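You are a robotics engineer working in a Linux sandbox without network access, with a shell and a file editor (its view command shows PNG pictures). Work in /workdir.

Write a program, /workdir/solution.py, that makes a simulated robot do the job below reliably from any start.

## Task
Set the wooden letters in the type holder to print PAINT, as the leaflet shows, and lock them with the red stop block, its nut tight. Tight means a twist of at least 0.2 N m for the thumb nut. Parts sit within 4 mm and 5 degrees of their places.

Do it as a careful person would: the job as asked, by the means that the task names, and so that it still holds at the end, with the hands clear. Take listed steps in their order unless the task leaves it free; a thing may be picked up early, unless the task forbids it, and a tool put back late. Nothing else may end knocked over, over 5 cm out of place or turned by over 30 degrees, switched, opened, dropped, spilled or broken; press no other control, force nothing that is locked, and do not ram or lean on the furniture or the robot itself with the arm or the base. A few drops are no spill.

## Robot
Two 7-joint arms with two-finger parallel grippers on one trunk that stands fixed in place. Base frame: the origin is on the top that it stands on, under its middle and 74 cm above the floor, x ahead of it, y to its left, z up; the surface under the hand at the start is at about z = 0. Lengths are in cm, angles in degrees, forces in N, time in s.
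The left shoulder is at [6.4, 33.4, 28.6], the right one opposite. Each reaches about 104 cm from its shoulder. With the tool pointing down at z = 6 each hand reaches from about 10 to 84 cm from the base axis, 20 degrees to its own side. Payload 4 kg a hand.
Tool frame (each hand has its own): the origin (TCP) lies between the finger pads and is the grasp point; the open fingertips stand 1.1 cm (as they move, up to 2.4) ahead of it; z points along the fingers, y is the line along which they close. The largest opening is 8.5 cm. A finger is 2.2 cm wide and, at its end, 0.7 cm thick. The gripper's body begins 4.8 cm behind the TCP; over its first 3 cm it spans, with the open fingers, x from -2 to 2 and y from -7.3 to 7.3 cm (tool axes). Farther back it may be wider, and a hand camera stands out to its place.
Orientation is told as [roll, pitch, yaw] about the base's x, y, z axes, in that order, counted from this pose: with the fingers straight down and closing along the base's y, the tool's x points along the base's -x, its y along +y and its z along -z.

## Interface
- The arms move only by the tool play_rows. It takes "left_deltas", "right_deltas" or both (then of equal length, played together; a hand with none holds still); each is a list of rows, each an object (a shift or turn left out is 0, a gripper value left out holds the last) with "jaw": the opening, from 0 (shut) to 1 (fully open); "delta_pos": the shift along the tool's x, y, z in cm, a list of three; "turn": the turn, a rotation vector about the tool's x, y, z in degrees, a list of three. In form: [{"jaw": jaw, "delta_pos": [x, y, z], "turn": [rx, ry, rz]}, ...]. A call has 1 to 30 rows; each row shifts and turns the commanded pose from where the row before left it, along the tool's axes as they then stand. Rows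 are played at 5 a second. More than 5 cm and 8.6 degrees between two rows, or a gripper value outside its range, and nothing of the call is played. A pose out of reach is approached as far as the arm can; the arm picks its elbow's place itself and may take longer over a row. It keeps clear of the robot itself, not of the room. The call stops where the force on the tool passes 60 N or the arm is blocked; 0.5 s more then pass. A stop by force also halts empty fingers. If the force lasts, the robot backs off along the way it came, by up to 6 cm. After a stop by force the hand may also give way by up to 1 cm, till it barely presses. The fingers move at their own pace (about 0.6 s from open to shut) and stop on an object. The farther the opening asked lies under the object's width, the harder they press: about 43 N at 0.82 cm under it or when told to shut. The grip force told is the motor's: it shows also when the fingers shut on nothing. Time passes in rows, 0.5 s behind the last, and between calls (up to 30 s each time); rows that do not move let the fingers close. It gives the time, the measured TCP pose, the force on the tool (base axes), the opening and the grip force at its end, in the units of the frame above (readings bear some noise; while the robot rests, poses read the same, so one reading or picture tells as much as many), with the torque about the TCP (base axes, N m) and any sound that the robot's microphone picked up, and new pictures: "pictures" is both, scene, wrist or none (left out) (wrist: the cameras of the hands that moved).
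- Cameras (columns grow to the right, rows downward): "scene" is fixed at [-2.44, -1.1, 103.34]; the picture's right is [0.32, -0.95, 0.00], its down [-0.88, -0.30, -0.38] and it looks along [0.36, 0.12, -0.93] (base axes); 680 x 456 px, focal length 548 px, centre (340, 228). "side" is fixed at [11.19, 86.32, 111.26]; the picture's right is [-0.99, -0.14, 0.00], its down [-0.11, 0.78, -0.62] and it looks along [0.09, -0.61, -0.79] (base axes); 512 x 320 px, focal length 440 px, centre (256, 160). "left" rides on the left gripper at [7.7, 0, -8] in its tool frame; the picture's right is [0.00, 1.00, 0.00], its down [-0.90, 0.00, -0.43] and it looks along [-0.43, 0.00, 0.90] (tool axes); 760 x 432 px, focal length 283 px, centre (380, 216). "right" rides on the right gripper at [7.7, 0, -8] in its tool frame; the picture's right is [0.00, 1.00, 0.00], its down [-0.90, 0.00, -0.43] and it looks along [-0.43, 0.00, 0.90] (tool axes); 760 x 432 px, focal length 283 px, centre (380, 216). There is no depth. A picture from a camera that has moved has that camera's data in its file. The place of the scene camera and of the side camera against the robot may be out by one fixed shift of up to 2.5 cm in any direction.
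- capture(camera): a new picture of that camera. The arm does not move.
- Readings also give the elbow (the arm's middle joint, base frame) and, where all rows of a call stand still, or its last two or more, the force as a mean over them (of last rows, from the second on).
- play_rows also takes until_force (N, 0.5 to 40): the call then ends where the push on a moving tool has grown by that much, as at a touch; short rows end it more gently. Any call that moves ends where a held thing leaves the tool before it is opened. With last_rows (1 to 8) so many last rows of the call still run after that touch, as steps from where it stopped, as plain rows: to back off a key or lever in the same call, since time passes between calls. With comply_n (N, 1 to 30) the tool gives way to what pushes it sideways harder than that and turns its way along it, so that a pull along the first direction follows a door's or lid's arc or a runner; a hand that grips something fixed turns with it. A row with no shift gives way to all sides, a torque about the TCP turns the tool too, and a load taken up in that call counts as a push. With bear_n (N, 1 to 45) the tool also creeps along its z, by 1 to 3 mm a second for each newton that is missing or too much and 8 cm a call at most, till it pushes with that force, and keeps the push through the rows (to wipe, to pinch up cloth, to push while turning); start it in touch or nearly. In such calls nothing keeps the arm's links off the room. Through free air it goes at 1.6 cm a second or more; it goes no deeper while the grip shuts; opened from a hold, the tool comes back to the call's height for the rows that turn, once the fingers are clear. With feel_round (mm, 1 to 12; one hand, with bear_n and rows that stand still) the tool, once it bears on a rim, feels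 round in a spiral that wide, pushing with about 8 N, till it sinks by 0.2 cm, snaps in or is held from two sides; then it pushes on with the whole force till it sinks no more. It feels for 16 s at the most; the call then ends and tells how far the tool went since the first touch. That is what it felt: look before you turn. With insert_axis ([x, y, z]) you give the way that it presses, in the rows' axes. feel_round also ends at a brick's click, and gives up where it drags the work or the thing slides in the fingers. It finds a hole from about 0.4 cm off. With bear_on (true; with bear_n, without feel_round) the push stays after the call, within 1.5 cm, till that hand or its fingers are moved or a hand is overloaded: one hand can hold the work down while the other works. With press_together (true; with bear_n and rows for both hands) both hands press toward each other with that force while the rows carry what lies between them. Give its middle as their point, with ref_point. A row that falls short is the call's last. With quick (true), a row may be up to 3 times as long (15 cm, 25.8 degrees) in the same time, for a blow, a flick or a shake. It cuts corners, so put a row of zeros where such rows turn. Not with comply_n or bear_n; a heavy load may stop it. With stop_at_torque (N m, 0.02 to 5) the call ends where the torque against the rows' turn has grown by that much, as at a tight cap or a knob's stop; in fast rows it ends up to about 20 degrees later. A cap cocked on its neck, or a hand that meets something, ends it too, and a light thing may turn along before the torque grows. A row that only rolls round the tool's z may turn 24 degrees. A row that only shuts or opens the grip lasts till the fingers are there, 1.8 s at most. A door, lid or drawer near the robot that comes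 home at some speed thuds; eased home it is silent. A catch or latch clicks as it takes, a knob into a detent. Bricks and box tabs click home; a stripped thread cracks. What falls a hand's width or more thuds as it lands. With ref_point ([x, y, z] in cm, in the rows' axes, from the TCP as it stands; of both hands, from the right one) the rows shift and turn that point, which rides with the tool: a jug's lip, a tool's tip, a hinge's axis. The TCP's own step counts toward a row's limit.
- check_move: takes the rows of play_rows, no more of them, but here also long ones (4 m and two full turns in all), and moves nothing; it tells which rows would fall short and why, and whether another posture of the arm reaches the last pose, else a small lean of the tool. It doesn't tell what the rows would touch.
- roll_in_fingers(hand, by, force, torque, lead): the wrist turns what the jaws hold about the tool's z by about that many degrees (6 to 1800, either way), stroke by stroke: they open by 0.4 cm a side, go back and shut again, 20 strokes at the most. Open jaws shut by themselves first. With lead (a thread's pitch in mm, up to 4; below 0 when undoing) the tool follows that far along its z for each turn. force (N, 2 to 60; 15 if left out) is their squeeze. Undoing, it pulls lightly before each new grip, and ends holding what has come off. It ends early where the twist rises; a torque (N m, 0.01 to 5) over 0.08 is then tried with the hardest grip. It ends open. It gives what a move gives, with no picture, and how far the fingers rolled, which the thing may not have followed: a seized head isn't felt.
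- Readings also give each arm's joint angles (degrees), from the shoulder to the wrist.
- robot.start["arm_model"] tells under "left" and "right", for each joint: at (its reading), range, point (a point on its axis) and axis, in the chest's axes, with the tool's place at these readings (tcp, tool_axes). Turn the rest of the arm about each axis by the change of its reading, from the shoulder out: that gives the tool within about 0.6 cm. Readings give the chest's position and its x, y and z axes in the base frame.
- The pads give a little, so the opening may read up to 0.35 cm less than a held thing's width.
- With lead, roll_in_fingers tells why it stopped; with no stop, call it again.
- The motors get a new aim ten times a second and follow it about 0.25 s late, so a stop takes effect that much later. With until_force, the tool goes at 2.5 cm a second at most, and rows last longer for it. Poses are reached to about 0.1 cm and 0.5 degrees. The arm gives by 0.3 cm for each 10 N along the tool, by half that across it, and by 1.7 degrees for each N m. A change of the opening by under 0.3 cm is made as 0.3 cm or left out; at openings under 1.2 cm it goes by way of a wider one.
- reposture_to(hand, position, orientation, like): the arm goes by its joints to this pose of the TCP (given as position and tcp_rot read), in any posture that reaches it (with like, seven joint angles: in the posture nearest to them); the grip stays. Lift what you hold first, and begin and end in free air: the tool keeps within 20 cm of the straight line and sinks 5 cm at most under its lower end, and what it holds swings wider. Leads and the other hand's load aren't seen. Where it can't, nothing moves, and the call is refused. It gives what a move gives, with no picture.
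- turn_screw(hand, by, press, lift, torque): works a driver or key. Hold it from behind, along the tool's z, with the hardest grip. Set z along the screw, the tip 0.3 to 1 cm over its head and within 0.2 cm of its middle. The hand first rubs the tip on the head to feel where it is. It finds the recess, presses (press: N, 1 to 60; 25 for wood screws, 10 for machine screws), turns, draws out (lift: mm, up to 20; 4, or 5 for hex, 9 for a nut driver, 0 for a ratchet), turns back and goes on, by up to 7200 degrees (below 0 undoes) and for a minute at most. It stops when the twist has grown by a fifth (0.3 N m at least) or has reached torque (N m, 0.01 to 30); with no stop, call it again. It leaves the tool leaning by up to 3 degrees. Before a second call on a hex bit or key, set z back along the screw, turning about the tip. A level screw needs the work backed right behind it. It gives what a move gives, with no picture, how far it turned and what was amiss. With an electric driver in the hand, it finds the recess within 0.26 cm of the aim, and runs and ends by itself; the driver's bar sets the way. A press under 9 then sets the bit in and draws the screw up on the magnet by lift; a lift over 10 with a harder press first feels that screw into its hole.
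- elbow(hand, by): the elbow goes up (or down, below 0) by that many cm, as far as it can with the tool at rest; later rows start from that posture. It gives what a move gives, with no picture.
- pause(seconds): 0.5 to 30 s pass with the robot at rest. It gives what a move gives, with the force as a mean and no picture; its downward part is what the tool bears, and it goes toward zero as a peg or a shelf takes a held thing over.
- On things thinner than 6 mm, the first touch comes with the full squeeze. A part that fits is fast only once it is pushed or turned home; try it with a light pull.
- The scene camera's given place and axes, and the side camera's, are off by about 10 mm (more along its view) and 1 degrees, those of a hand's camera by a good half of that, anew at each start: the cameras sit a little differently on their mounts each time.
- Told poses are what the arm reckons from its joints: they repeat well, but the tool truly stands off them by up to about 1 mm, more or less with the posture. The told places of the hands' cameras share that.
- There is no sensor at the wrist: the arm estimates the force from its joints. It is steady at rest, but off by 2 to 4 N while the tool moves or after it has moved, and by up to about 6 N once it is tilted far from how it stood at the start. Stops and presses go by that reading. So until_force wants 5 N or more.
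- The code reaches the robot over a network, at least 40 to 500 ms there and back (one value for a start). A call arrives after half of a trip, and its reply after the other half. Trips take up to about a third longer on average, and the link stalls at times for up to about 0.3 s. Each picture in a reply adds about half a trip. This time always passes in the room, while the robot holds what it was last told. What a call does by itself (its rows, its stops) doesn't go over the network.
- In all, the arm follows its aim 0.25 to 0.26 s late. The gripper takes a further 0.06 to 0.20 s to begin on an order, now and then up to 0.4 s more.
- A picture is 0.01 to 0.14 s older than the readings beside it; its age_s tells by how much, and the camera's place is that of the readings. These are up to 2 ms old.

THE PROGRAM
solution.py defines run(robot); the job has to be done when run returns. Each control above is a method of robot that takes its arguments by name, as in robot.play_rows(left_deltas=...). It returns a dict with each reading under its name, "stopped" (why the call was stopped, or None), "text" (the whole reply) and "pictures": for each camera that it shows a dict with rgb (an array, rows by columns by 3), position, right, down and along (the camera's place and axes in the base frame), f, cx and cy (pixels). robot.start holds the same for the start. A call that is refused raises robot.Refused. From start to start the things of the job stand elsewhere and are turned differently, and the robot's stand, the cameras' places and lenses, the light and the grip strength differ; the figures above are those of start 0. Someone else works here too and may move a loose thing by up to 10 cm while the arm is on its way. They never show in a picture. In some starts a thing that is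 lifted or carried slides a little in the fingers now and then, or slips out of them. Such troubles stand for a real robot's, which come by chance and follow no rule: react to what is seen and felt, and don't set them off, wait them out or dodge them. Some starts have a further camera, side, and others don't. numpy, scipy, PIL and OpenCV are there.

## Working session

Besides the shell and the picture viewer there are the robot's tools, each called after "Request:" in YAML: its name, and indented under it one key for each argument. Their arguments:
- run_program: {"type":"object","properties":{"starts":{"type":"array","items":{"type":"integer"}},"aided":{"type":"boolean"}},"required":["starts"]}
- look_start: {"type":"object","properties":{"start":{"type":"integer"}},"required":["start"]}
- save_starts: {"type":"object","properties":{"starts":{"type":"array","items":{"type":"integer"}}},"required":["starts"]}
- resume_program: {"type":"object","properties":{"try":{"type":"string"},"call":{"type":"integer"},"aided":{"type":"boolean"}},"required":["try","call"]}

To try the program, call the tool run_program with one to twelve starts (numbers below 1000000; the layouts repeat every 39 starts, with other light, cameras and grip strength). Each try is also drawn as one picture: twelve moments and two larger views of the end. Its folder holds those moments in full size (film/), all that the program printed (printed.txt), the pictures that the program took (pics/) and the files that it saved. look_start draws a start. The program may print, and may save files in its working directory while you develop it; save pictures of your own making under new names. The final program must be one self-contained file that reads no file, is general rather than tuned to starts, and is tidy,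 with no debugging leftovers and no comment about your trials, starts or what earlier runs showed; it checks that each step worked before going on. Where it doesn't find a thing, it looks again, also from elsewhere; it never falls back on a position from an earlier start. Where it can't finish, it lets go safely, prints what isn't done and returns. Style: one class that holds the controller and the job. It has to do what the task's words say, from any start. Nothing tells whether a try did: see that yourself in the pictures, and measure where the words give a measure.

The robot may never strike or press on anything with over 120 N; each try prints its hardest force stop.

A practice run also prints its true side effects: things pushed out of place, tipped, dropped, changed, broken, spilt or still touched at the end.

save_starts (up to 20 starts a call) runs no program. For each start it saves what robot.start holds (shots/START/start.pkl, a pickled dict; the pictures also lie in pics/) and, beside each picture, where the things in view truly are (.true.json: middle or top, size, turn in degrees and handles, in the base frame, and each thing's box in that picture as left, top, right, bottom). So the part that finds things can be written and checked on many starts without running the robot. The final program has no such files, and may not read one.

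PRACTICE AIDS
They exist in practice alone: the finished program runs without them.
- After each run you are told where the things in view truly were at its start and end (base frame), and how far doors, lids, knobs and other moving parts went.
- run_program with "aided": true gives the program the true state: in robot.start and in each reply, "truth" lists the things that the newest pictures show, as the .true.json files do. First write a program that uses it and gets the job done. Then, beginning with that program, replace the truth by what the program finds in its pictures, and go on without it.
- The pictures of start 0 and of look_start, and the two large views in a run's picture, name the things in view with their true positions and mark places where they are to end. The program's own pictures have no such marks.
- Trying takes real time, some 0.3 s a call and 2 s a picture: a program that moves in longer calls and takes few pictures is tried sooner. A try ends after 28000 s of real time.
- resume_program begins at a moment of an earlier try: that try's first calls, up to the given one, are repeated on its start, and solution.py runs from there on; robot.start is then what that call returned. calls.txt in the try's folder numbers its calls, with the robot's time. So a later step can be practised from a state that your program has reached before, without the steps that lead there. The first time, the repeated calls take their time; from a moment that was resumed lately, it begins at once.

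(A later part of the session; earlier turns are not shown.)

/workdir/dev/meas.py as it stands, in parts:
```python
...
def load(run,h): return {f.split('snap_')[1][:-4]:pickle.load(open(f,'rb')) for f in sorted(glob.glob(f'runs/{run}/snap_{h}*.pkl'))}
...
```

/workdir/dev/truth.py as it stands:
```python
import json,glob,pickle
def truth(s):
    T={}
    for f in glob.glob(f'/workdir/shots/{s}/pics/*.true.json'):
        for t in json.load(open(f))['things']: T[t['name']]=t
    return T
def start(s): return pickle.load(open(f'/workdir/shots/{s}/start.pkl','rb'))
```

View /workdir/tmp/a.png

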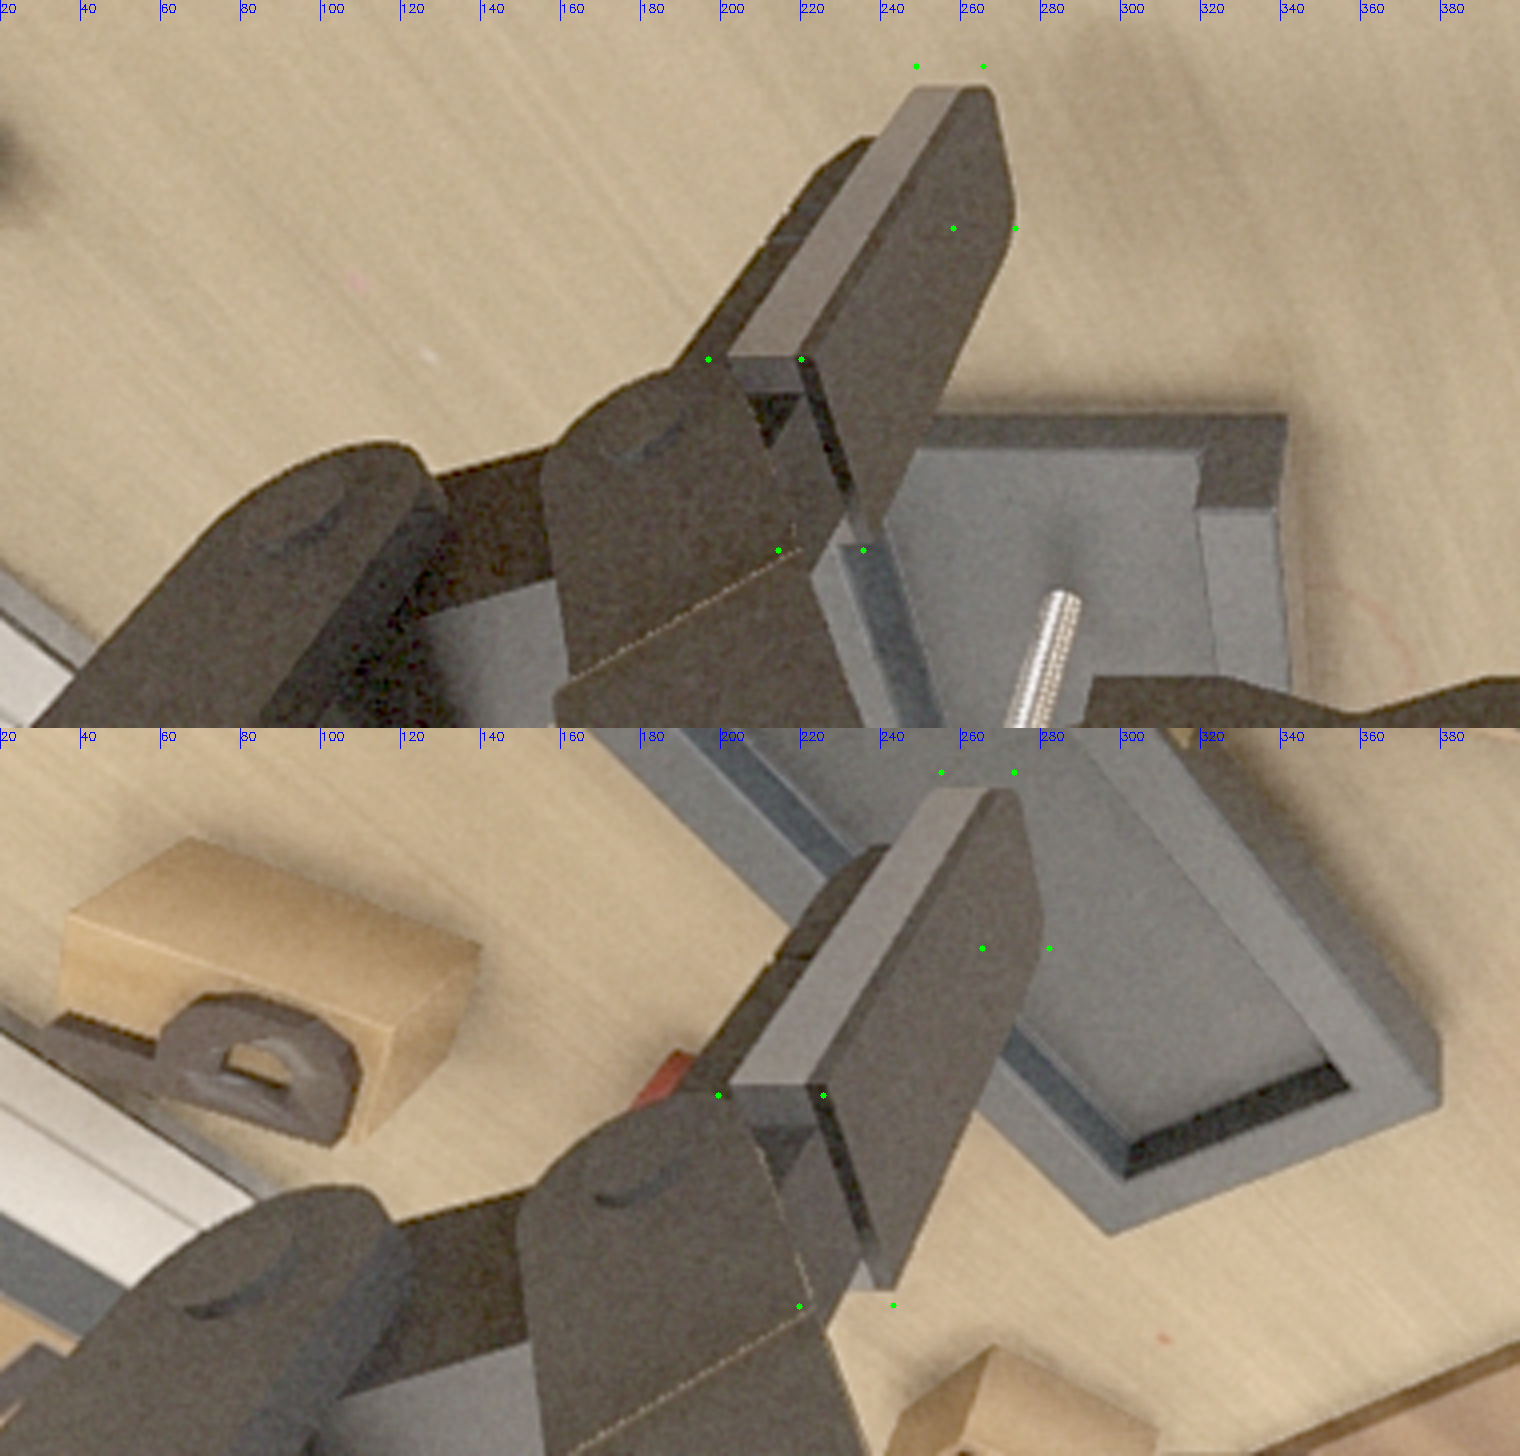

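```bash
cd /workdir; mkdir -p src; cat > src/a_head.py <<'E'
"""Set the letters T, N, I, A, P in the type holder and lock them with stop block and nut.

Lengths are in cm and angles in degrees. A pose is a 4 x 4 matrix, in the base frame unless
it is said otherwise. The holder's x axis runs along its channel, toward the open end.
"""
import itertools
from types import SimpleNamespace as Record

import cv2
import numpy as np
from numpy.linalg import inv, norm
from scipy import ndimage
from scipy.spatial.transform import Rotation

HANDS = ("left", "right")
ORDER = ("T", "N", "I", "A", "P", "stop", "nut")

# The parts.
FLOOR, WALL, END, STUD, STUD_TOP = 0.9, 1.8, -11.0, 8.8, 3.4
DEPTH = 4.8
WIDTH = {"T": 3.4, "N": 3.7, "I": 1.5, "A": 4.0, "P": 3.2, "E": 2.9, "L": 2.6}
GLYPH = {
    "T": [(-1.44, 2.15), (-1.44, 1.3), (-.43, 1.3), (-.43, -2.15), (.43, -2.15), (.43, 1.3),
          (1.44, 1.3), (1.44, 2.15)],
    "N": [(-1.6, 2.15), (-1.6, -2.15), (-.7, -2.15), (.77, .45), (.77, -2.15), (1.6, -2.15),
          (1.6, 2.15), (.7, 2.15), (-.77, -.45), (-.77, 2.15)],
    "I": [(-.5, 2.15), (-.5, -2.15), (.5, -2.15), (.5, 2.15)],
    "A": [(-.49, 2.15), (-1.75, -2.15), (-.88, -2.15), (-.62, -1.28), (.62, -1.28),
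          (.88, -2.15), (1.75, -2.15), (.49, 2.15)],
    "P": [(1.36, 2.14), (-.3, 2.14), (-1.02, 1.83), (-1.33, 1.18), (-1.33, .36), (-1.04, -.3),
          (-.3, -.61), (.56, -.61), (.56, -2.15), (1.36, -2.15)],
    "E": [(-1.2, 2.15), (-1.2, 1.3), (.37, 1.3), (.37, .43), (-.91, .43), (-.91, -.38),
          (.37, -.38), (.37, -1.3), (-1.2, -1.3), (-1.2, -2.15), (1.2, -2.15), (1.2, 2.15)],
    "L": [(.24, 2.15), (.24, -1.3), (-1.05, -1.3), (-1.05, -2.15), (1.05, -2.15), (1.05, 2.15)],
}
P_COUNTER = [(.5, 1.3), (-.2, 1.3), (-.52, .97), (-.52, .55), (-.2, .22), (.5, .22)]

# The robot. The fingers' outline is that of the open finger at -y, in the tool frame.
FINGER_OUTLINE = [
#FINGERS
]

# Surface colours: mean, spread and weight of (log brightness, log red/green, log green/blue)
# in a picture that is balanced so that the table top has TABLE_RGB.
TABLE_RGB = np.array([180.0, 145.0, 98.0])
COLOURS = {
#COLOURS
}


def frame(shift=(0, 0, 0), turn=(0, 0, 0)):
    """The pose with this origin and this rotation vector."""
    pose = np.eye(4)
    pose[:3, :3] = cv2.Rodrigues(np.radians(np.asarray(turn, float)))[0]
    pose[:3, 3] = shift
    return pose


def turn_of(pose):
    return Rotation.from_matrix(pose[..., :3, :3]).as_rotvec(degrees=True)


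def apply(pose, points):
    return np.asarray(points) @ pose[:3, :3].T + pose[:3, 3]


def nudged(pose, shift=(0, 0, 0), turn=(0, 0, 0)):
    """The pose shifted, and turned about its own origin, along the axes of its parent frame."""
    result = frame(turn=turn) @ pose
    result[:3, 3] = pose[:3, 3] + shift
    return result


def unit(vectors):
    return vectors / (norm(vectors, axis=-1, keepdims=True) + 1e-12)


def tilt_of(pose):
    return np.degrees(np.arccos(np.clip(pose[2, 2], -1, 1)))


def rectangle(x0, x1, y0, y1):
    return [(x0, y0), (x1, y0), (x1, y1), (x0, y1)]


def circle(radius, corners, x=0.0):
    angles = np.arange(corners) * 2 * np.pi / corners
    return np.c_[x + radius * np.cos(angles), radius * np.sin(angles)]


E
cat > src/c_models.py <<'E'
    # ---------------------------------------------------------------- shapes

    @staticmethod
    def add_edge(shape, a, b, normals, style):
        """Sample the edge between two faces; the first normal points away from a dark side."""
        count = max(1, int(round(norm(b - a) / shape.spacing)))
        for share in (np.arange(count) + 0.5) / count:
            shape.edges.append(np.r_[a + share * (b - a), (b - a) / count, normals[0],
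                                     normals[1], style == "dark", style == "crease"])

    @classmethod
    def add_prism(cls, shape, outline, low, high, colour, top=None, foot=None, sides=None):
        """Add an upright prism; top, foot and sides give the style of the edges to fit to."""
        up = np.array([0.0, 0.0, 1.0])
        ring = np.c_[outline, np.zeros(len(outline))]
        ahead = np.roll(ring, -1, axis=0)
        outward = unit(np.cross(ahead - ring, up))
        for a, b, normal, before in zip(ring, ahead, outward, np.roll(outward, 1, axis=0)):
            wall = np.array([a + low * up, b + low * up, b + high * up, a + high * up])
            if colour and high > low:
                shape.faces.append((wall, normal, colour))
            for style, i, j, other in ((top, 3, 2, up), (foot, 0, 1, -up), (sides, 0, 3, before)):
                if style:
                    cls.add_edge(shape, wall[i], wall[j], (normal, other), style)
        if colour:
            shape.faces.append((ring + high * up, up, colour))
            if high > low:
                shape.faces.append((ring + low * up, -up, colour))

    @classmethod
    def build_shapes(cls):
        """Faces to draw, edges to fit and boxes to keep clear of, for everything in the job."""
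        shapes = {}

        def new(name, spacing, *boxes):
            shapes[name] = Record(spacing=spacing, boxes=np.array(boxes, float), faces=[], edges=[])
            return lambda *args, **styles: cls.add_prism(shapes[name], *args, **styles)

        half = DEPTH / 2
        for name, width in WIDTH.items():
            add = new(name, 0.4, ((-width / 2, -half, 0), (width / 2, half, 2.0)))
            add(rectangle(-width / 2, width / 2, -half, half), 0, 1.97, "wood",
                top="crease", foot="any", sides="any")
            add(GLYPH[name], 1.98, 2.3, "dark", top="dark", foot="dark")
            if name == "P":
                add(P_COUNTER, 2.15, 2.15, "wood")

        add = new("stop", 0.4, ((-3, -half, 0), (3, half, 1.8)))
        add(rectangle(-2.98, 2.98, -2.38, 2.38), 0.03, 1.77, "red",
            top="any", foot="any", sides="any")
        add(rectangle(0.3, 1.3, -0.38, 0.38), 1.78, 1.78, "hole", top="dark")

        add = new("nut", 0.4, ((-1.3, -1.3, 0), (1.3, 1.3, 1.4)))
        add(circle(0.8, 10), 0, 0.4, "brass")
        add(circle(1.3, 20), 0.4, 1.4, "brass", top="any", foot="any")
        add(circle(0.32, 10), 1.4, 1.4, "hole", top="dark")

        add = new("holder", 0.6, ((-12.2, -3.6, 0), (12.2, 3.6, FLOOR)),
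                  ((-12.2, -3.6, 0), (12.2, -2.45, WALL)), ((-12.2, 2.45, 0), (12.2, 3.6, WALL)),
                  ((-12.2, -3.6, 0), (END, 3.6, WALL)),
                  ((STUD - 0.2, -0.2, 0), (STUD + 0.2, 0.2, STUD_TOP)))
        x, y, inner = 12.17, 3.58, 2.46
        add(rectangle(-x, x, -y, y), 0.05, FLOOR, "dark", foot="dark")
        add([(-x, -y), (x, -y), (x, -inner), (END, -inner), (END, inner), (x, inner), (x, y),
             (-x, y)], FLOOR, WALL - 0.03, "dark", top="any")
        add(circle(0.3, 8, STUD), FLOOR, STUD_TOP, "steel")

        add = new("leaflet", 1.5, ((-21, 0, -12), (21, 29.7, 0)))
        add(rectangle(-21, 21, 0, 29.7), 0, 0, "white", top="any")
#PRINTS

        new("fingers", 0.25)
        for (a, b, normal), side in itertools.product(np.array(FINGER_OUTLINE), (1, -1)):
            mirror = np.array([1, side, 1])
            cls.add_edge(shapes["fingers"], a * mirror, b * mirror,
                         (normal * mirror, -normal * mirror), "dark")

        for shape in shapes.values():
            shape.edges = np.array(shape.edges)
            if shape.faces:
                shape.corners = np.vstack([face[0] for face in shape.faces])
                shape.first = np.cumsum([0] + [len(face[0]) for face in shape.faces])
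                shape.normals = np.array([face[1] for face in shape.faces])
                shape.middle = shape.boxes[0].mean(axis=0)
                shape.size = shape.boxes[0, 1] - shape.boxes[0, 0]
        return shapes

E
cat > src/d_fit.py <<'E'
    # ---------------------------------------------------------------- measuring by edges

    @staticmethod
    def pixels(view, points):
        """Where points, given in the camera's frame, fall in its picture."""
        return points[..., :2] / np.maximum(points[..., 2:], 0.5) * view.f + view.centre

    @staticmethod
    def sample(image, pixels):
        """The image's values at these pixels, and zero outside it."""
        pixels = np.clip(pixels, -1e4, 1e4).astype(np.float32)
        values = cv2.remap(image, pixels.reshape(len(pixels), -1, 2), None, cv2.INTER_LINEAR)
        return values.reshape(pixels.shape[:-1] + image.shape[2:])

    def eye(self, view):
        return view.carrier @ self.mount[view.camera]

    def hidden(self, points, eye, things):
        """Which points the given things hide from the eye."""
        result = np.zeros(len(points), bool)
        for name, pose in things.items():
            local = apply(inv(pose), points)
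            ray = apply(inv(pose), eye) - local + 1e-9
            for low, high in self.shapes[name].boxes:
                a, b = (low + 0.07 - local) / ray, (high - 0.07 - local) / ray
                enter, leave = np.minimum(a, b).max(axis=1), np.maximum(a, b).min(axis=1)
                result |= np.maximum(enter, 0) < np.minimum(leave, 1)
        return result

    def match_edges(self, name, pose, view, reach, others):
        """Search the picture across the thing's visible edges, up to reach pixels away.

        Gives the edge points in the camera's frame, how their images move with them, the
        offsets of the edges found and how distinct these are (0 to 1).
        """
        edges, eye = self.shapes[name].edges, self.eye(view)
        to_camera = inv(eye) @ pose
        sight = unit(inv(to_camera)[:3, 3] - edges[:, :3])
        facing = np.sort([(sight * edges[:, 6:9]).sum(1), (sight * edges[:, 9:12]).sum(1)], axis=0)
        dark, crease_only = edges[:, 12] > 0, edges[:, 13] > 0
        rim = (facing[0] < 0) & (facing[1] > np.where(dark, 0, 0.2))
        used = (rim & ~crease_only) | ((facing[0] > 0.2) & ~dark)
        at = self.pixels(view, apply(to_camera, edges[:, :3]))
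        used &= (np.abs(at - view.centre) < view.centre - 3).all(axis=1)
        if name != "fingers":
            blockers = {**others, name: pose} if name != "nut" else others
            used &= self.sample(view.clear, at) > 0.99
            used &= ~self.hidden(apply(pose, edges[:, :3]), eye[:3, 3], blockers)
        if not used.any():
            return np.zeros((0, 3)), np.zeros((0, 3)), np.zeros(0), np.zeros(0)

        edges, at, dark = edges[used], at[used], dark[used]
        points = apply(to_camera, edges[:, :3])
        along = self.pixels(view, points + edges[:, 3:6] @ to_camera[:3, :3].T) - at
        across = unit(along[:, ::-1] * (1, -1))
        outward = self.pixels(view, points + 0.1 * edges[:, 6:9] @ to_camera[:3, :3].T) - at
        across *= np.where((outward * across).sum(axis=1, keepdims=True) < 0, -1, 1)

        steps = np.arange(-reach - 2, reach + 2.01, 0.5)
        line = at[:, None] + steps[:, None] * across[:, None]
        taps = line[:, :, None] + np.linspace(-0.3, 0.3, 5)[:, None] * along[:, None, None]
        profile = self.sample(view.rgb, np.clip(taps, 0, 2 * view.centre)).mean(axis=2)
        change = 2 * ndimage.gaussian_filter1d(profile, 1.4, axis=1, order=1, mode="nearest")
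        slope = np.where(dark[:, None], change @ (0.7, 0.3, 0), norm(change, axis=2) / 1.5)
        before, here, after = slope[:, 2:-4], slope[:, 3:-3], slope[:, 4:-2]
        peaks = here * (here >= before) * (here > after) * np.exp(-(steps[3:-3] / reach) ** 2)
        best = np.arange(len(at)), peaks.argmax(axis=1)
        bend = np.minimum(before[best] - 2 * here[best] + after[best], -1e-6)
        offset = steps[3:-3][best[1]] + np.clip(0.25 * (before - after)[best] / bend, -0.5, 0.5)
        distinct = np.clip((here[best] - 1.5) / 8, 0, 1) * (peaks[best] > 0)
        gain = np.c_[across * view.f, -((at - view.centre) * across).sum(axis=1)] / points[:, 2:]
        return points, gain, offset, distinct

    def fit(self, name, pose, views, slack, reach=5.0, others=None, prior=None):
        """Move a pose until the thing's edges lie on those in the pictures.

        slack tells how far it may plausibly be from the prior: three shifts and three turns
        along the axes of its parent frame. Gives the pose and the share of edges that agree.
        """
        prior = pose if prior is None else prior
        stiffness = 1 / (np.array(slack, float) + 1e-4) ** 2
        agreed = np.zeros(0)
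        for window in np.r_[reach, np.geomspace(reach, 2, 5), 2]:
            rows, offsets, weights = [], [], []
            for view in views:
                points, gain, offset, distinct = self.match_edges(name, pose, view, window,
                                                                  others or {})
                eye = self.eye(view)
                gain = gain @ eye[:3, :3].T
                lever = apply(eye, points) - pose[:3, 3]
                rows.append(np.c_[gain, np.radians(np.cross(lever, gain))])
                offsets.append(offset)
                weights.append(distinct)
            rows, offsets, weights = (np.concatenate(part) for part in (rows, offsets, weights))
            drift = np.r_[pose[:3, 3] - prior[:3, 3], turn_of(pose @ inv(prior))]
            step = np.zeros(6)
            for scale in (window, window / 2, window / 4, window / 4):
                trust = 2 * weights / (1 + ((offsets - rows @ step) / scale) ** 2)
                step = np.linalg.solve(rows.T @ (rows * trust[:, None]) + np.diag(stiffness),
                                       rows.T @ (trust * offsets) - stiffness * drift)
            pose = nudged(pose, step[:3], step[3:])
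            agreed = (np.abs(offsets - rows @ step) < 0.8) * np.minimum(1, 3 * weights)
        return pose, agreed.sum() / max(len(agreed), 15)

    def calibrate(self, hand):
        """Find how the hand's camera sits on its mount, from the open fingers in its pictures."""
        views = [Record(**{**vars(view), "carrier": np.eye(4)}) for view in self.finger_views[hand]]
        pose = np.eye(4)
        if not self.calibrated[hand]:
            edges = self.shapes["fingers"].edges
            shifts = np.array(list(itertools.product(np.arange(-1.8, 1.81, 0.15), repeat=3)))
            inside, outside = (
                self.pixels(views[-1], apply(inv(self.mount[hand]),
                                             edges[:, :3] + side * edges[:, 6:9] + shifts[:, None]))
                for side in (-0.15, 0.15))
            red = cv2.GaussianBlur(views[-1].rgb[..., 0], (0, 0), 1.5)
            contrast = np.clip(self.sample(red, outside) - self.sample(red, inside), -60, 60)
            contrast *= (np.abs(inside - views[-1].centre) < views[-1].centre).all(axis=2)
            pose = frame(shifts[contrast.sum(axis=1).argmax()])
        pose, quality = self.fit("fingers", pose, views, (1, 1, 1, 1, 1, 1), reach=6)
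        if quality > 0.6:
            self.mount[hand] = inv(pose) @ self.mount[hand]
            self.calibrated[hand] = True

E
cat > dev/fingerfit.py <<'E'
import sys;sys.path.insert(0,'dev')
import pickle,glob
from truth import *
src=open('src/a_head.py').read()+'class V:\n'+open('src/c_models.py').read()+open('src/d_fit.py').read()
exec(src)
np.set_printoptions(suppress=True,linewidth=200,precision=3)
M0=frame((7.69,0,-7.955),(0,-25.485,0))@frame(turn=(0,0,90))
D=pickle.load(open('tmp/shape.pkl','rb'))
Mr=M0@frame(D['r0'][:3],np.degrees(D['r0'][3:]))
def bp(X,Y,ax,val):
    d=Mr[:3,:3]@[(20+X/4-380)/283,(250+Y/4-216)/283,1];return Mr[:3,3]+d*(val-Mr[ax,3])/d[ax]
segs=[((922,88),(982,87),0,1.0),((996,105),(1013,200),1,-4.265),((1003,255),(888,515),1,-4.265),((815,177),(682,356),0,.7),
((655,375),(605,398),0,1.8),((545,448),(440,475),0,.75),((395,443),(355,444),0,1.3),((325,453),(260,487),0,1.3),((215,527),(40,715),0,1.3),((815,585),(860,716),0,1.9),((1105,677),(1215,677),0,2.5)]
L=np.array([[bp(*a,ax,v),bp(*b,ax,v)] for a,b,ax,v in segs]);L0=L.copy()
def outline(L):
    n=unit(np.cross(L[:,1]-L[:,0],L.mean(1)-M0[:3,3]));return np.concatenate([L,n[:,None]],1)
def mkview(p,h):
    T=np.eye(4);T[:3,:3]=Rotation.from_matrix(np.array([p['right'],p['down'],p['along']]).T).as_matrix();T[:3,3]=p['position']
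    cl=np.ones((432,760),np.float32);cl[255:,:310]=0;cl[255:,450:]=0;cl[395:]=0
    return Record(rgb=p['rgb'].astype(np.float32),f=283.,centre=np.array([379.5,215.5]),camera=h,carrier=T@inv(M0),clear=cl)
N={'type holder':'holder','stop block':'stop','thumb nut':'nut',**{f'letter {c.lower()} block':c for c in WIDTH}}
def tposes(ts): return {N[t['name']]:frame([*t['centre'][:2],t['foot_top_z'][0]],(0,0,t['yaw'])) for t in ts if t['name'] in N and not t['tilt']}
G={}
for s in range(39):
    for h in HANDS: G[f'{h}{s}']=[(mkview(start(s)['pictures'][h],f'{h}{s}'),tposes(truth(s).values()))]
for h in HANDS:
    for f in glob.glob(f'runs/004_start32/snap_{h}*'):
        s=pickle.load(open(f,'rb'));G[h+'32'].append((mkview(s['pic'],h+'32'),tposes(s['truth'])))
for i in (6,7,8,9,11,12,13):
    s=pickle.load(open(f'runs/003_start0/snap_{i}.pkl','rb'));G['right0'].append((mkview(s['pic'],'right0'),tposes(s['truth'])))
v=V();FINGER_OUTLINE[:]=outline(L).tolist();v.shapes=v.build_shapes()
v.mount={k:M0.copy() for k in G};v.calibrated={k:False for k in G};v.finger_views={k:[G[k][0][0]] for k in G}
if __name__=='__main__':
  for k in G: v.calibrate(k)
  print([k for k in G if not v.calibrated[k]])
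  vec=lambda k:np.r_[(inv(M0)@v.mount[k])[:3,3],turn_of(inv(M0)@v.mount[k])]
  K=list(G);nL=L.size
  for win in (8,8,6,5,4,3,3,2,2,2):
    n=nL+6*len(K);H=np.zeros((n,n));g=np.zeros(n);rf=[];rt=[]
    for ki,k in enumerate(K):
        ii=nL+6*ki+np.arange(6)
        for vi,(view,T) in enumerate(G[k]):
            Hv=np.zeros((6,6));gv=np.zeros(6)
            for name,P in T.items():
                if norm(P[:2,3]-v.eye(view)[:2,3])>1.2*v.eye(view)[2,3]: continue
                pts,gain,off,w=v.match_edges(name,P,view,win,{})
                if len(pts)<20: continue
                J=-np.c_[gain,np.radians(np.cross(pts,gain))];e=v.eye(view);gw=gain@e[:3,:3].T
                Jt=np.c_[gw[:,:2],np.radians(np.cross(apply(e,pts)-P[:3,3],gw))[:,2]]
                w=2*w/(1+(off/(win/3))**2);A=np.c_[J,Jt];h=A.T@(A*w[:,None]);b=A.T@(w*off);h[6:,6:]+=np.diag([1/.03**2,1/.03**2,1/.3**2])
                S=h[:6,6:]@inv(h[6:,6:]);Hv+=h[:6,:6]-S@h[6:,:6];gv+=b[:6]-S@b[6:];rt.append(off)
            S=Hv@inv(Hv+np.diag([1/.035**2]*3+[1/.05**2]*3))
            H[np.ix_(ii,ii)]+=Hv-S@Hv;g[ii]+=gv-S@gv
            if vi>4: continue
            O=outline(L)
            for si in range(len(L)):
                for side in(1,-1):
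                    m=np.array([1,side,1]);sh=Record(spacing=.25,edges=[]);a,b,nn=O[si]*m;V.add_edge(sh,a,b,(nn,-nn),'dark');sh.edges=np.array(sh.edges);v.shapes['fingers']=sh
                    pts,gain,off,w=v.match_edges('fingers',view.carrier,view,win,{})
                    if not len(pts): continue
                    f=((apply(v.mount[k],pts)-a)@(b-a)/((b-a)@(b-a)))[:,None];gt=gain@v.mount[k][:3,:3].T*m
                    A=np.c_[-gain,-np.radians(np.cross(pts,gain)),gt*(1-f),gt*f];w=8*w/(1+(off/(win/4))**2);jj=np.r_[ii,6*si+np.arange(6)]
                    H[np.ix_(jj,jj)]+=A.T@(A*w[:,None]);g[jj]+=A.T@(w*off);rf.append(np.c_[off*0+si,off])
        H[ii,ii]+=1/.5**2;g[ii]-=vec(k)/.5**2
    jj=np.arange(nL);H[jj,jj]+=1/.3**2;g[jj]-=(L-L0).ravel()/.3**2
    d=np.linalg.solve(H,g);L=L+d[:nL].reshape(L.shape)
    for ki,k in enumerate(K): x=d[nL+6*ki:][:6];v.mount[k]=v.mount[k]@frame(x[:3],x[3:])
    rf=np.vstack(rf);print(win,np.median(abs(np.concatenate(rt))),np.array([np.median(abs(rf[rf[:,0]==i,1])) for i in range(len(L))]))
  X=np.array([vec(k) for k in K]);print(X.mean(0),X.std(0),abs(X).max(0))
  for k,o in(('left32','l32'),('right32','r32'),('right0','r0')): print(vec(k),np.r_[D[o][:3],np.degrees(D[o][3:])])
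  print(outline(L).reshape(-1,9));pickle.dump((outline(L),dict(v.mount)),open('tmp/fingers.pkl','wb'))
  good=dict(v.mount);FINGER_OUTLINE[:]=outline(L).tolist();v.shapes=v.build_shapes();E=[]
  for k in K:
    v.mount[k]=M0.copy();v.calibrated[k]=False;v.calibrate(k);e=v.mount[k]@inv(good[k]);E.append(np.r_[e[:3,3],turn_of(e)])
  print('fingers only error at TCP',np.mean(E,0),np.std(E,0),abs(np.array(E)).max(0))
E
time python3 dev/fingerfit.py
```

```text
['left0', 'right0', 'left1', 'right1', 'left2', 'right2', 'left3', 'right3', 'left4', 'right4', 'left5', 'right5', 'left6', 'right6', 'left7', 'right7', 'left8', 'right8', 'left9', 'right9', 'left10', 'right10', 'left11', 'right11', 'left12', 'right12', 'left13', 'right13', 'left14', 'right14', 'left15', 'right15', 'left16', 'right16', 'right17', 'left18', 'right18', 'left19', 'right19', 'left20', 'right20', 'left21', 'right21', 'left22', 'right22', 'left23', 'right23', 'left24', 'right24', 'left25', 'right25', 'left26', 'right26', 'left27', 'right27', 'left28', 'right28', 'left29', 'right29', 'left30', 'right30', 'left31', 'right31', 'left32', 'right32', 'left33', 'right33', 'left34', 'right34', 'left35', 'right35', 'left36', 'right36', 'left37', 'right37', 'left38', 'right38']
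8 2.863037856444535 [3.513 3.595 3.226 3.391 3.015 3.188 3.54  2.645 3.088   nan   nan]
8 2.112913892742709 [3.322 2.461 2.7   3.054 3.284 3.044 3.054 3.148 2.894 3.359 2.079]
6 1.7662415498993806 [2.604 2.296 2.042 2.16  2.373 2.327 2.524 2.27  2.357   nan 2.214]
5 1.3470944823813051 [2.168 2.448 1.324 1.341 2.28  1.912 2.432 1.981 1.87  2.176 1.595]
4 1.0965887884030256 [2.157 1.951 0.957 0.756 2.168 1.779 1.924 1.541   nan 1.4   0.676]
3 0.9525041524462337 [1.451 1.669 0.629 0.578 1.55  1.439 1.98  1.507 1.575 1.525 0.757]
3 0.8634443115384611 [1.161 1.771 0.506 0.491 1.664 1.837 2.544 1.284 1.497 0.205 0.877]
2 0.7420872932664203 [1.268 1.507 0.365 0.362 1.226 1.396 2.    1.335 1.361 1.439 0.629]
2 0.6954692393465685 [0.906 1.386 0.262 0.26  1.316 1.469 1.874 1.462 1.386 1.429 0.549]
2 0.6724506847796652 [1.1   1.417 0.206 0.195 1.566 1.398 1.713 1.474 1.457 1.173 0.496]
[ 0.007  0.131 -0.162  0.    -0.035  0.067] [0.25  0.229 0.472 0.525 0.502 0.485] [0.76  0.624 1.626 1.218 1.758 2.157]
[ 0.448  0.376 -0.483  0.675 -0.744 -0.208] [ 0.376  0.304 -0.819  0.407  0.064 -0.218]
[-0.111  0.357 -0.048  0.186 -0.014  0.268] [-0.167  0.38   0.101  0.212  0.047  0.306]
[ 0.305  0.06  -0.1   -0.126 -0.96   0.451] [ 0.454  0.007 -0.912  0.499  0.302 -0.249]
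[[ 0.794 -5.     1.216  0.745 -4.395  1.21   0.779  0.069  0.623]
 [ 0.282 -4.807  1.143 -0.733 -4.277  1.289  0.418  0.617  0.667]
 [-1.056 -4.279  0.693 -1.198 -4.345 -2.243 -0.439  0.899  0.001]
 [ 1.062 -4.994 -0.18   0.971 -5.062 -2.288 -0.602  0.799  0.   ]
 [ 1.21  -4.814 -3.256  1.21  -5.026 -3.436 -0.719  0.451 -0.529]
 [ 0.585 -5.934 -3.181  0.618 -6.514 -3.416 -0.673  0.245 -0.698]
 [ 1.038 -6.506 -3.45   1.038 -6.767 -3.458 -0.577  0.025 -0.816]
 [ 0.886 -6.895 -3.598  0.886 -7.095 -3.844 -0.766  0.499 -0.406]
 [ 1.117 -7.441 -4.435  1.4   -6.983 -5.082 -0.688  0.699  0.194]
 [ 1.841 -3.055 -5.054  1.56  -2.498 -5.428  0.093  0.586  0.805]
 [ 2.44  -1.033 -5.813  2.275 -0.575 -5.729  0.383 -0.032  0.923]]
fingers only error at TCP [ 0.066  0.017  0.255 -0.037 -0.291 -0.066] [0.328 0.251 0.516 0.494 0.807 0.531] [1.119 0.973 1.571 1.417 2.943 1.819]
numpy/_core/fromnumeric.py:3860: RuntimeWarning: Mean of empty slice.
  return _methods._mean(a, axis=axis, dtype=dtype,
numpy/_core/_methods.py:144: RuntimeWarning: invalid value encountered in scalar divide
  ret = ret.dtype.type(ret / rcount)

real	0m59.976s
user	0m57.906s
sys	0m3.513s
```

```bash
cd /workdir; sed -i 's/for a,b,ax,v in segs\]);L0=L.copy()/for a,b,ax,v in segs]);L[3:9]=L[3:9,::-1].copy();L0=L.copy()/' dev/fingerfit.py; python3 dev/fingerfit.py 2>&1 | cut -c1-300
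```

```text
[]
8 1.3984593440417494 [0.331 0.202 0.413 0.317 0.753 0.148 0.208 0.244 0.363 0.372 0.407]
8 0.8722254853894039 [0.156 0.138 0.124 0.111 0.142 0.093 0.188 0.132 0.129 0.166 0.93 ]
6 0.754307490597758 [0.151 0.146 0.094 0.105 0.069 0.066 0.099 0.09  0.087 0.141 0.688]
5 0.7230010453334086 [0.155 0.133 0.095 0.105 0.065 0.071 0.103 0.07  0.091 0.13  1.725]
4 0.6977463923361341 [0.159 0.129 0.095 0.105 0.064 0.061 0.103 0.074 0.084 0.113 0.692]
3 0.6671103547022332 [0.143 0.127 0.093 0.105 0.051 0.057 0.098 0.067 0.082 0.109 1.681]
3 0.6677117993345277 [0.136 0.129 0.094 0.105 0.056 0.057 0.099 0.062 0.074 0.083 1.003]
2 0.6362476394973591 [0.147 0.128 0.094 0.105 0.053 0.055 0.093 0.058 0.073 0.089 0.335]
2 0.6337268039624402 [0.127 0.136 0.095 0.1   0.051 0.053 0.091 0.059 0.07  0.076 0.747]
2 0.632217715301009 [0.127 0.131 0.095 0.1   0.051 0.05  0.095 0.053 0.07  0.073 0.627]
[ 0.021  0.029 -0.107 -0.04   0.046  0.09 ] [0.317 0.325 0.78  0.311 0.296 0.308] [0.792 0.685 1.391 0.675 0.885 0.807]
[ 0.38   0.41  -0.909  0.58   0.11  -0.299] [ 0.376  0.304 -0.819  0.407  0.064 -0.218]
[-0.133  0.384 -0.     0.208  0.093  0.213] [-0.167  0.38   0.101  0.212  0.047  0.306]
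[ 0.428 -0.053 -0.976  0.276  0.304 -0.244] [ 0.454  0.007 -0.912  0.499  0.302 -0.249]
[[ 1.169 -4.831  0.684  1.157 -4.22   0.673  0.791  0.027  0.612]
 [ 0.535 -4.154  0.883 -0.745 -4.156  0.841 -0.015  0.91   0.415]
 [-0.852 -4.155  0.694 -0.863 -4.151 -2.244 -0.435  0.9    0.003]
 [ 0.88  -5.458 -2.265  0.875 -5.456 -0.153  0.626 -0.78   0.002]
 [ 1.356 -5.304 -3.109  1.356 -5.093 -2.929  0.748 -0.431  0.505]
 [ 0.868 -6.513 -3.42   0.867 -5.928 -3.206  0.689 -0.248  0.681]
 [ 1.361 -6.763 -3.56   1.361 -6.503 -3.552  0.588 -0.025  0.808]
 [ 1.359 -7.114 -3.828  1.359 -6.914 -3.583  0.789 -0.477  0.388]
 [ 1.377 -7.059 -5.172  1.379 -7.192 -4.115  0.725 -0.683 -0.087]
 [ 1.796 -2.945 -4.889  1.804 -2.397 -5.528 -0.041  0.759  0.65 ]
 [ 1.27  -0.892 -4.968  1.213 -0.404 -5.061  0.387  0.215  0.897]]
fingers only error at TCP [ 0.001 -0.001  0.    -0.001  0.014 -0.011] [0.003 0.003 0.013 0.072 0.089 0.064] [0.016 0.012 0.106 0.444 0.541 0.214]
```

```bash
cd /workdir; python3 - <<'E'
import pickle,numpy as np
O,_=pickle.load(open('tmp/fingers.pkl','rb'))
t=''.join('    (%s, %s, %s),\n'%(tuple(np.round(a,3).tolist()),tuple(np.round(b,3).tolist()),tuple((np.round(n,2)+0.).tolist())) for a,b,n in O[:10])
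s=open('src/a_head.py').read().replace('#FINGERS\n',t);open('src/a_head.py','w').write(s)
E
cat > src/e_arm.py <<'E'
    # ---------------------------------------------------------------- the robot's body

    def chain(self, hand, joints):
        """Tool poses, joint points and joint axes for a batch of joint angles."""
        arm = self.arms[hand]
        turns = np.radians(np.atleast_2d(joints) - arm.at)[..., None, None]
        turns = np.eye(3) + np.sin(turns) * arm.cross + (1 - np.cos(turns)) * arm.cross @ arm.cross
        rotation, point = np.tile(np.eye(3), (len(turns), 1, 1)), arm.points[0]
        points, axes = np.empty((2, len(turns), 7, 3))
        for i in range(7):
            points[:, i], axes[:, i] = point, rotation @ arm.axes[i]
            rotation = rotation @ turns[:, i]
            point = point + rotation @ (arm.points[i + 1] - arm.points[i])
        tools = np.tile(np.eye(4), (len(turns), 1, 1))
        tools[:, :3, :3], tools[:, :3, 3] = rotation @ arm.tool_axes, point
        return tools, points, axes

    def solve(self, hand, poses, seeds, rounds=30):
        """Joint angles near the seeds that reach the poses, and which of them do."""
        low, high = self.arms[hand].limits
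        joints = np.clip(np.array(seeds, float, ndmin=2), low, high)
        locked = np.zeros(joints.shape, bool)
        for _ in range(rounds):
            tools, points, axes = self.chain(hand, joints)
            miss = np.c_[poses[..., :3, 3] - tools[:, :3, 3],
                         30 * np.radians(turn_of(poses @ inv(tools)))]
            if np.abs(miss).max() < 0.02:
                break
            jacobian = np.dstack([np.cross(axes, tools[:, None, :3, 3] - points), 30 * axes])
            jacobian[locked] = 0
            pull = np.linalg.solve(jacobian.swapaxes(1, 2) @ jacobian + 2 * np.eye(6),
                                   miss[..., None])
            step = np.degrees(jacobian @ pull)[..., 0]
            joints = joints + step / np.maximum(1, np.abs(step).max(axis=1, keepdims=True) / 15)
            locked = (joints < low) | (joints > high)
            joints = np.clip(joints, low, high)
        return joints, norm(miss, axis=1) < 0.1

    @staticmethod
    def tip(opening):
        """How far the fingertips stand ahead of the TCP at this opening."""
        return np.interp(opening, (0, 2.5, 4.8, 6.4, 8.5), (2.4, 2.36, 2.11, 1.8, 1.1))

    @classmethod
    def hand_balls(cls, opening):
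        """The hand with its cameras as balls (x, y, z, radius) in the tool frame."""
        tip, pad = cls.tip(opening), opening / 2
        balls = [(0, 0, -7.2, 2.5), (0, 0, -10.5, 4.2), (0, 0, -14, 4.5), (4.5, 0, -11, 2.2),
                 (8.3, 0, -9.6, 2.6), (4.5, 0, -17, 3.8)]
        for side in (-1, 1):
            half = [(x, pad + 0.35, tip - z, 0.37)
                    for x in (-0.78, -0.26, 0.26, 0.78) for z in np.arange(0.35, 3.8, 0.55)]
            half += [(x, pad + 0.75, tip - z, 0.5) for x in (-0.4, 0.4) for z in (1.3, 2, 2.7, 3.4)]
            for x in (-1, 0, 1):
                half += [(x, pad + 0.9, tip - 4.9, 1.15), (x, pad / 2 + 1, tip - 6.6, 1.3),
                         (0.6 * x, pad + 2.3, tip - 5.3, 1.0),
                         (0.6 * x, 0.7 * pad + 3.5, tip - 6.6, 1.1),
                         (0.6 * x, 0.4 * pad + 4.7, tip - 8, 1.2)]
            half += [(0, 3.5, -8, 2.3), (0, 5.8, -8.3, 1.6), (4.5, 3, -17, 3.2)]
            balls += [(x, side * y, z, radius) for x, y, z, radius in half]
        return np.array(balls)

    def arm_balls(self, hand, joints):
        """The arm from its foot to the flange as balls, for a batch of joint angles."""
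        points = self.chain(hand, joints)[1]
        knots = np.stack([points[:, 0] * (1, 1, 0), *points.swapaxes(0, 1)[[1, 3, 5, 6]]], axis=1)
        balls = []
        for i, (count, joint, link) in enumerate(((7, 5.2, 5), (9, 7, 5), (7, 7, 4.6),
                                                  (4, 6, 4.5))):
            for k in range(count):
                centre = knots[:, i] + (knots[:, i + 1] - knots[:, i]) * k / count
                balls.append(np.c_[centre, np.full(len(centre), link if k else joint)])
        return np.stack(balls, axis=1)

    @staticmethod
    def carried(tools, balls):
        """Balls of the tool frame at each of a batch of tool poses."""
        tools = tools.reshape(-1, 4, 4)
        centres = balls[:, :3] @ tools[:, :3, :3].swapaxes(1, 2) + tools[:, None, :3, 3]
        return np.dstack([centres, np.broadcast_to(balls[:, 3], centres.shape[:2])])

    @staticmethod
    def shaded(eye, rays, balls):
        """Which rays from the eye meet one of the balls."""
        to = (balls[:, :3] - eye).astype(np.float32)
        tangent = (to ** 2).sum(axis=1) - balls[:, 3] ** 2
        outside = tangent > 0
        hits = unit(rays).astype(np.float32) @ to[outside].T
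        return (hits > np.sqrt(tangent[outside]).astype(np.float32)).any(axis=-1)

E
cat > dev/core.py <<'E'
import sys;sys.path.insert(0,'dev')
import pickle,glob,time
from truth import *
exec(open('src/a_head.py').read()+'class V:\n'+''.join(open(f'src/{f}.py').read() for f in('c_models','d_fit','e_arm')))
np.set_printoptions(suppress=True,linewidth=200,precision=3)
M0=frame((7.69,0,-7.955),(0,-25.485,0))@frame(turn=(0,0,90))
def told(p):
    T=np.eye(4);T[:3,:3]=Rotation.from_matrix(np.array([p['right'],p['down'],p['along']]).T).as_matrix();T[:3,3]=p['position'];return T
def arms(d):
    A={}
    for h in HANDS:
        m=d['arm_model'][h];ax=unit(np.array(m['axis']))
        A[h]=Record(at=np.array(m['at']),axes=ax,cross=np.cross(np.eye(3),ax[:,None]),points=np.array(m['point']+[m['tcp']])+d['chest position'],tool_axes=np.array(m['tool_axes']).T,limits=(np.array(m['range'])+(2,-2)).T)
    return A
MOUNT=pickle.load(open('tmp/fingers.pkl','rb'))[1]
E
python3 - <<'E'
exec(open('dev/core.py').read())
v=V();ims=[]
def ov(p,eye,balls,k=1):
    H,W=p['rgb'].shape[:2];u,w=np.meshgrid(np.arange(W),np.arange(H));rays=np.dstack([(u-p['cx'])/p['f'],(w-p['cy'])/p['f'],u*0+1])@eye[:3,:3].T
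    m=np.vstack([v.shaded(eye[:3,3],r,balls) for r in np.array_split(rays,8)]).astype(np.uint8);im=p['rgb'][:,:,::-1].copy();cv2.drawContours(im,cv2.findContours(m,cv2.RETR_LIST,1)[0],-1,(0,255,0),1)
    return np.pad(im,((0,456-H),(0,760-W),(0,0)))
POST=np.array([(0,0,z,5.5) for z in(0,5,10)]+[(0,0,z,4) for z in range(15,90,5)])
for s,c in((2,'scene'),(1,'scene'),(3,'side'),(20,'side')):
    d=start(s);v.arms=arms(d);B=[POST]
    for h in HANDS:
        q=d[h+'_joint angles'];B+=[v.arm_balls(h,q)[0],v.carried(v.chain(h,q)[0],v.hand_balls(8.5))[0]]
    ims.append(ov(d['pictures'][c],told(d['pictures'][c]),np.vstack(B)))
for n,w in(('jaw1',8.5),('jaw0.3',2.52)):
    s=pickle.load(open(f'runs/005_start0/snap_{n}.pkl','rb'));ims.append(ov(s['pic'],MOUNT['right0'],v.hand_balls(w))[200:440])
    v.arms=arms(start(0));print(v.chain('right',s['o']['right_joint angles'])[0],s['o']['right_position'])
cv2.imwrite('tmp/a.png',np.vstack([np.hstack(ims[i:i+2]) for i in(0,2,4)]))
E
```

```text
[[[ -0.24   -0.971  -0.001  24.957]
  [ -0.971   0.24    0.001 -12.015]
  [ -0.001   0.001  -1.      3.085]
  [  0.      0.      0.      1.   ]]] [24.99, -12.01, 3.06]
[[[ -0.249  -0.969  -0.002  25.003]
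  [ -0.969   0.249   0.004 -11.946]
  [ -0.004   0.003  -1.      2.981]
  [  0.      0.      0.      1.   ]]] [24.99, -11.95, 2.98]
```

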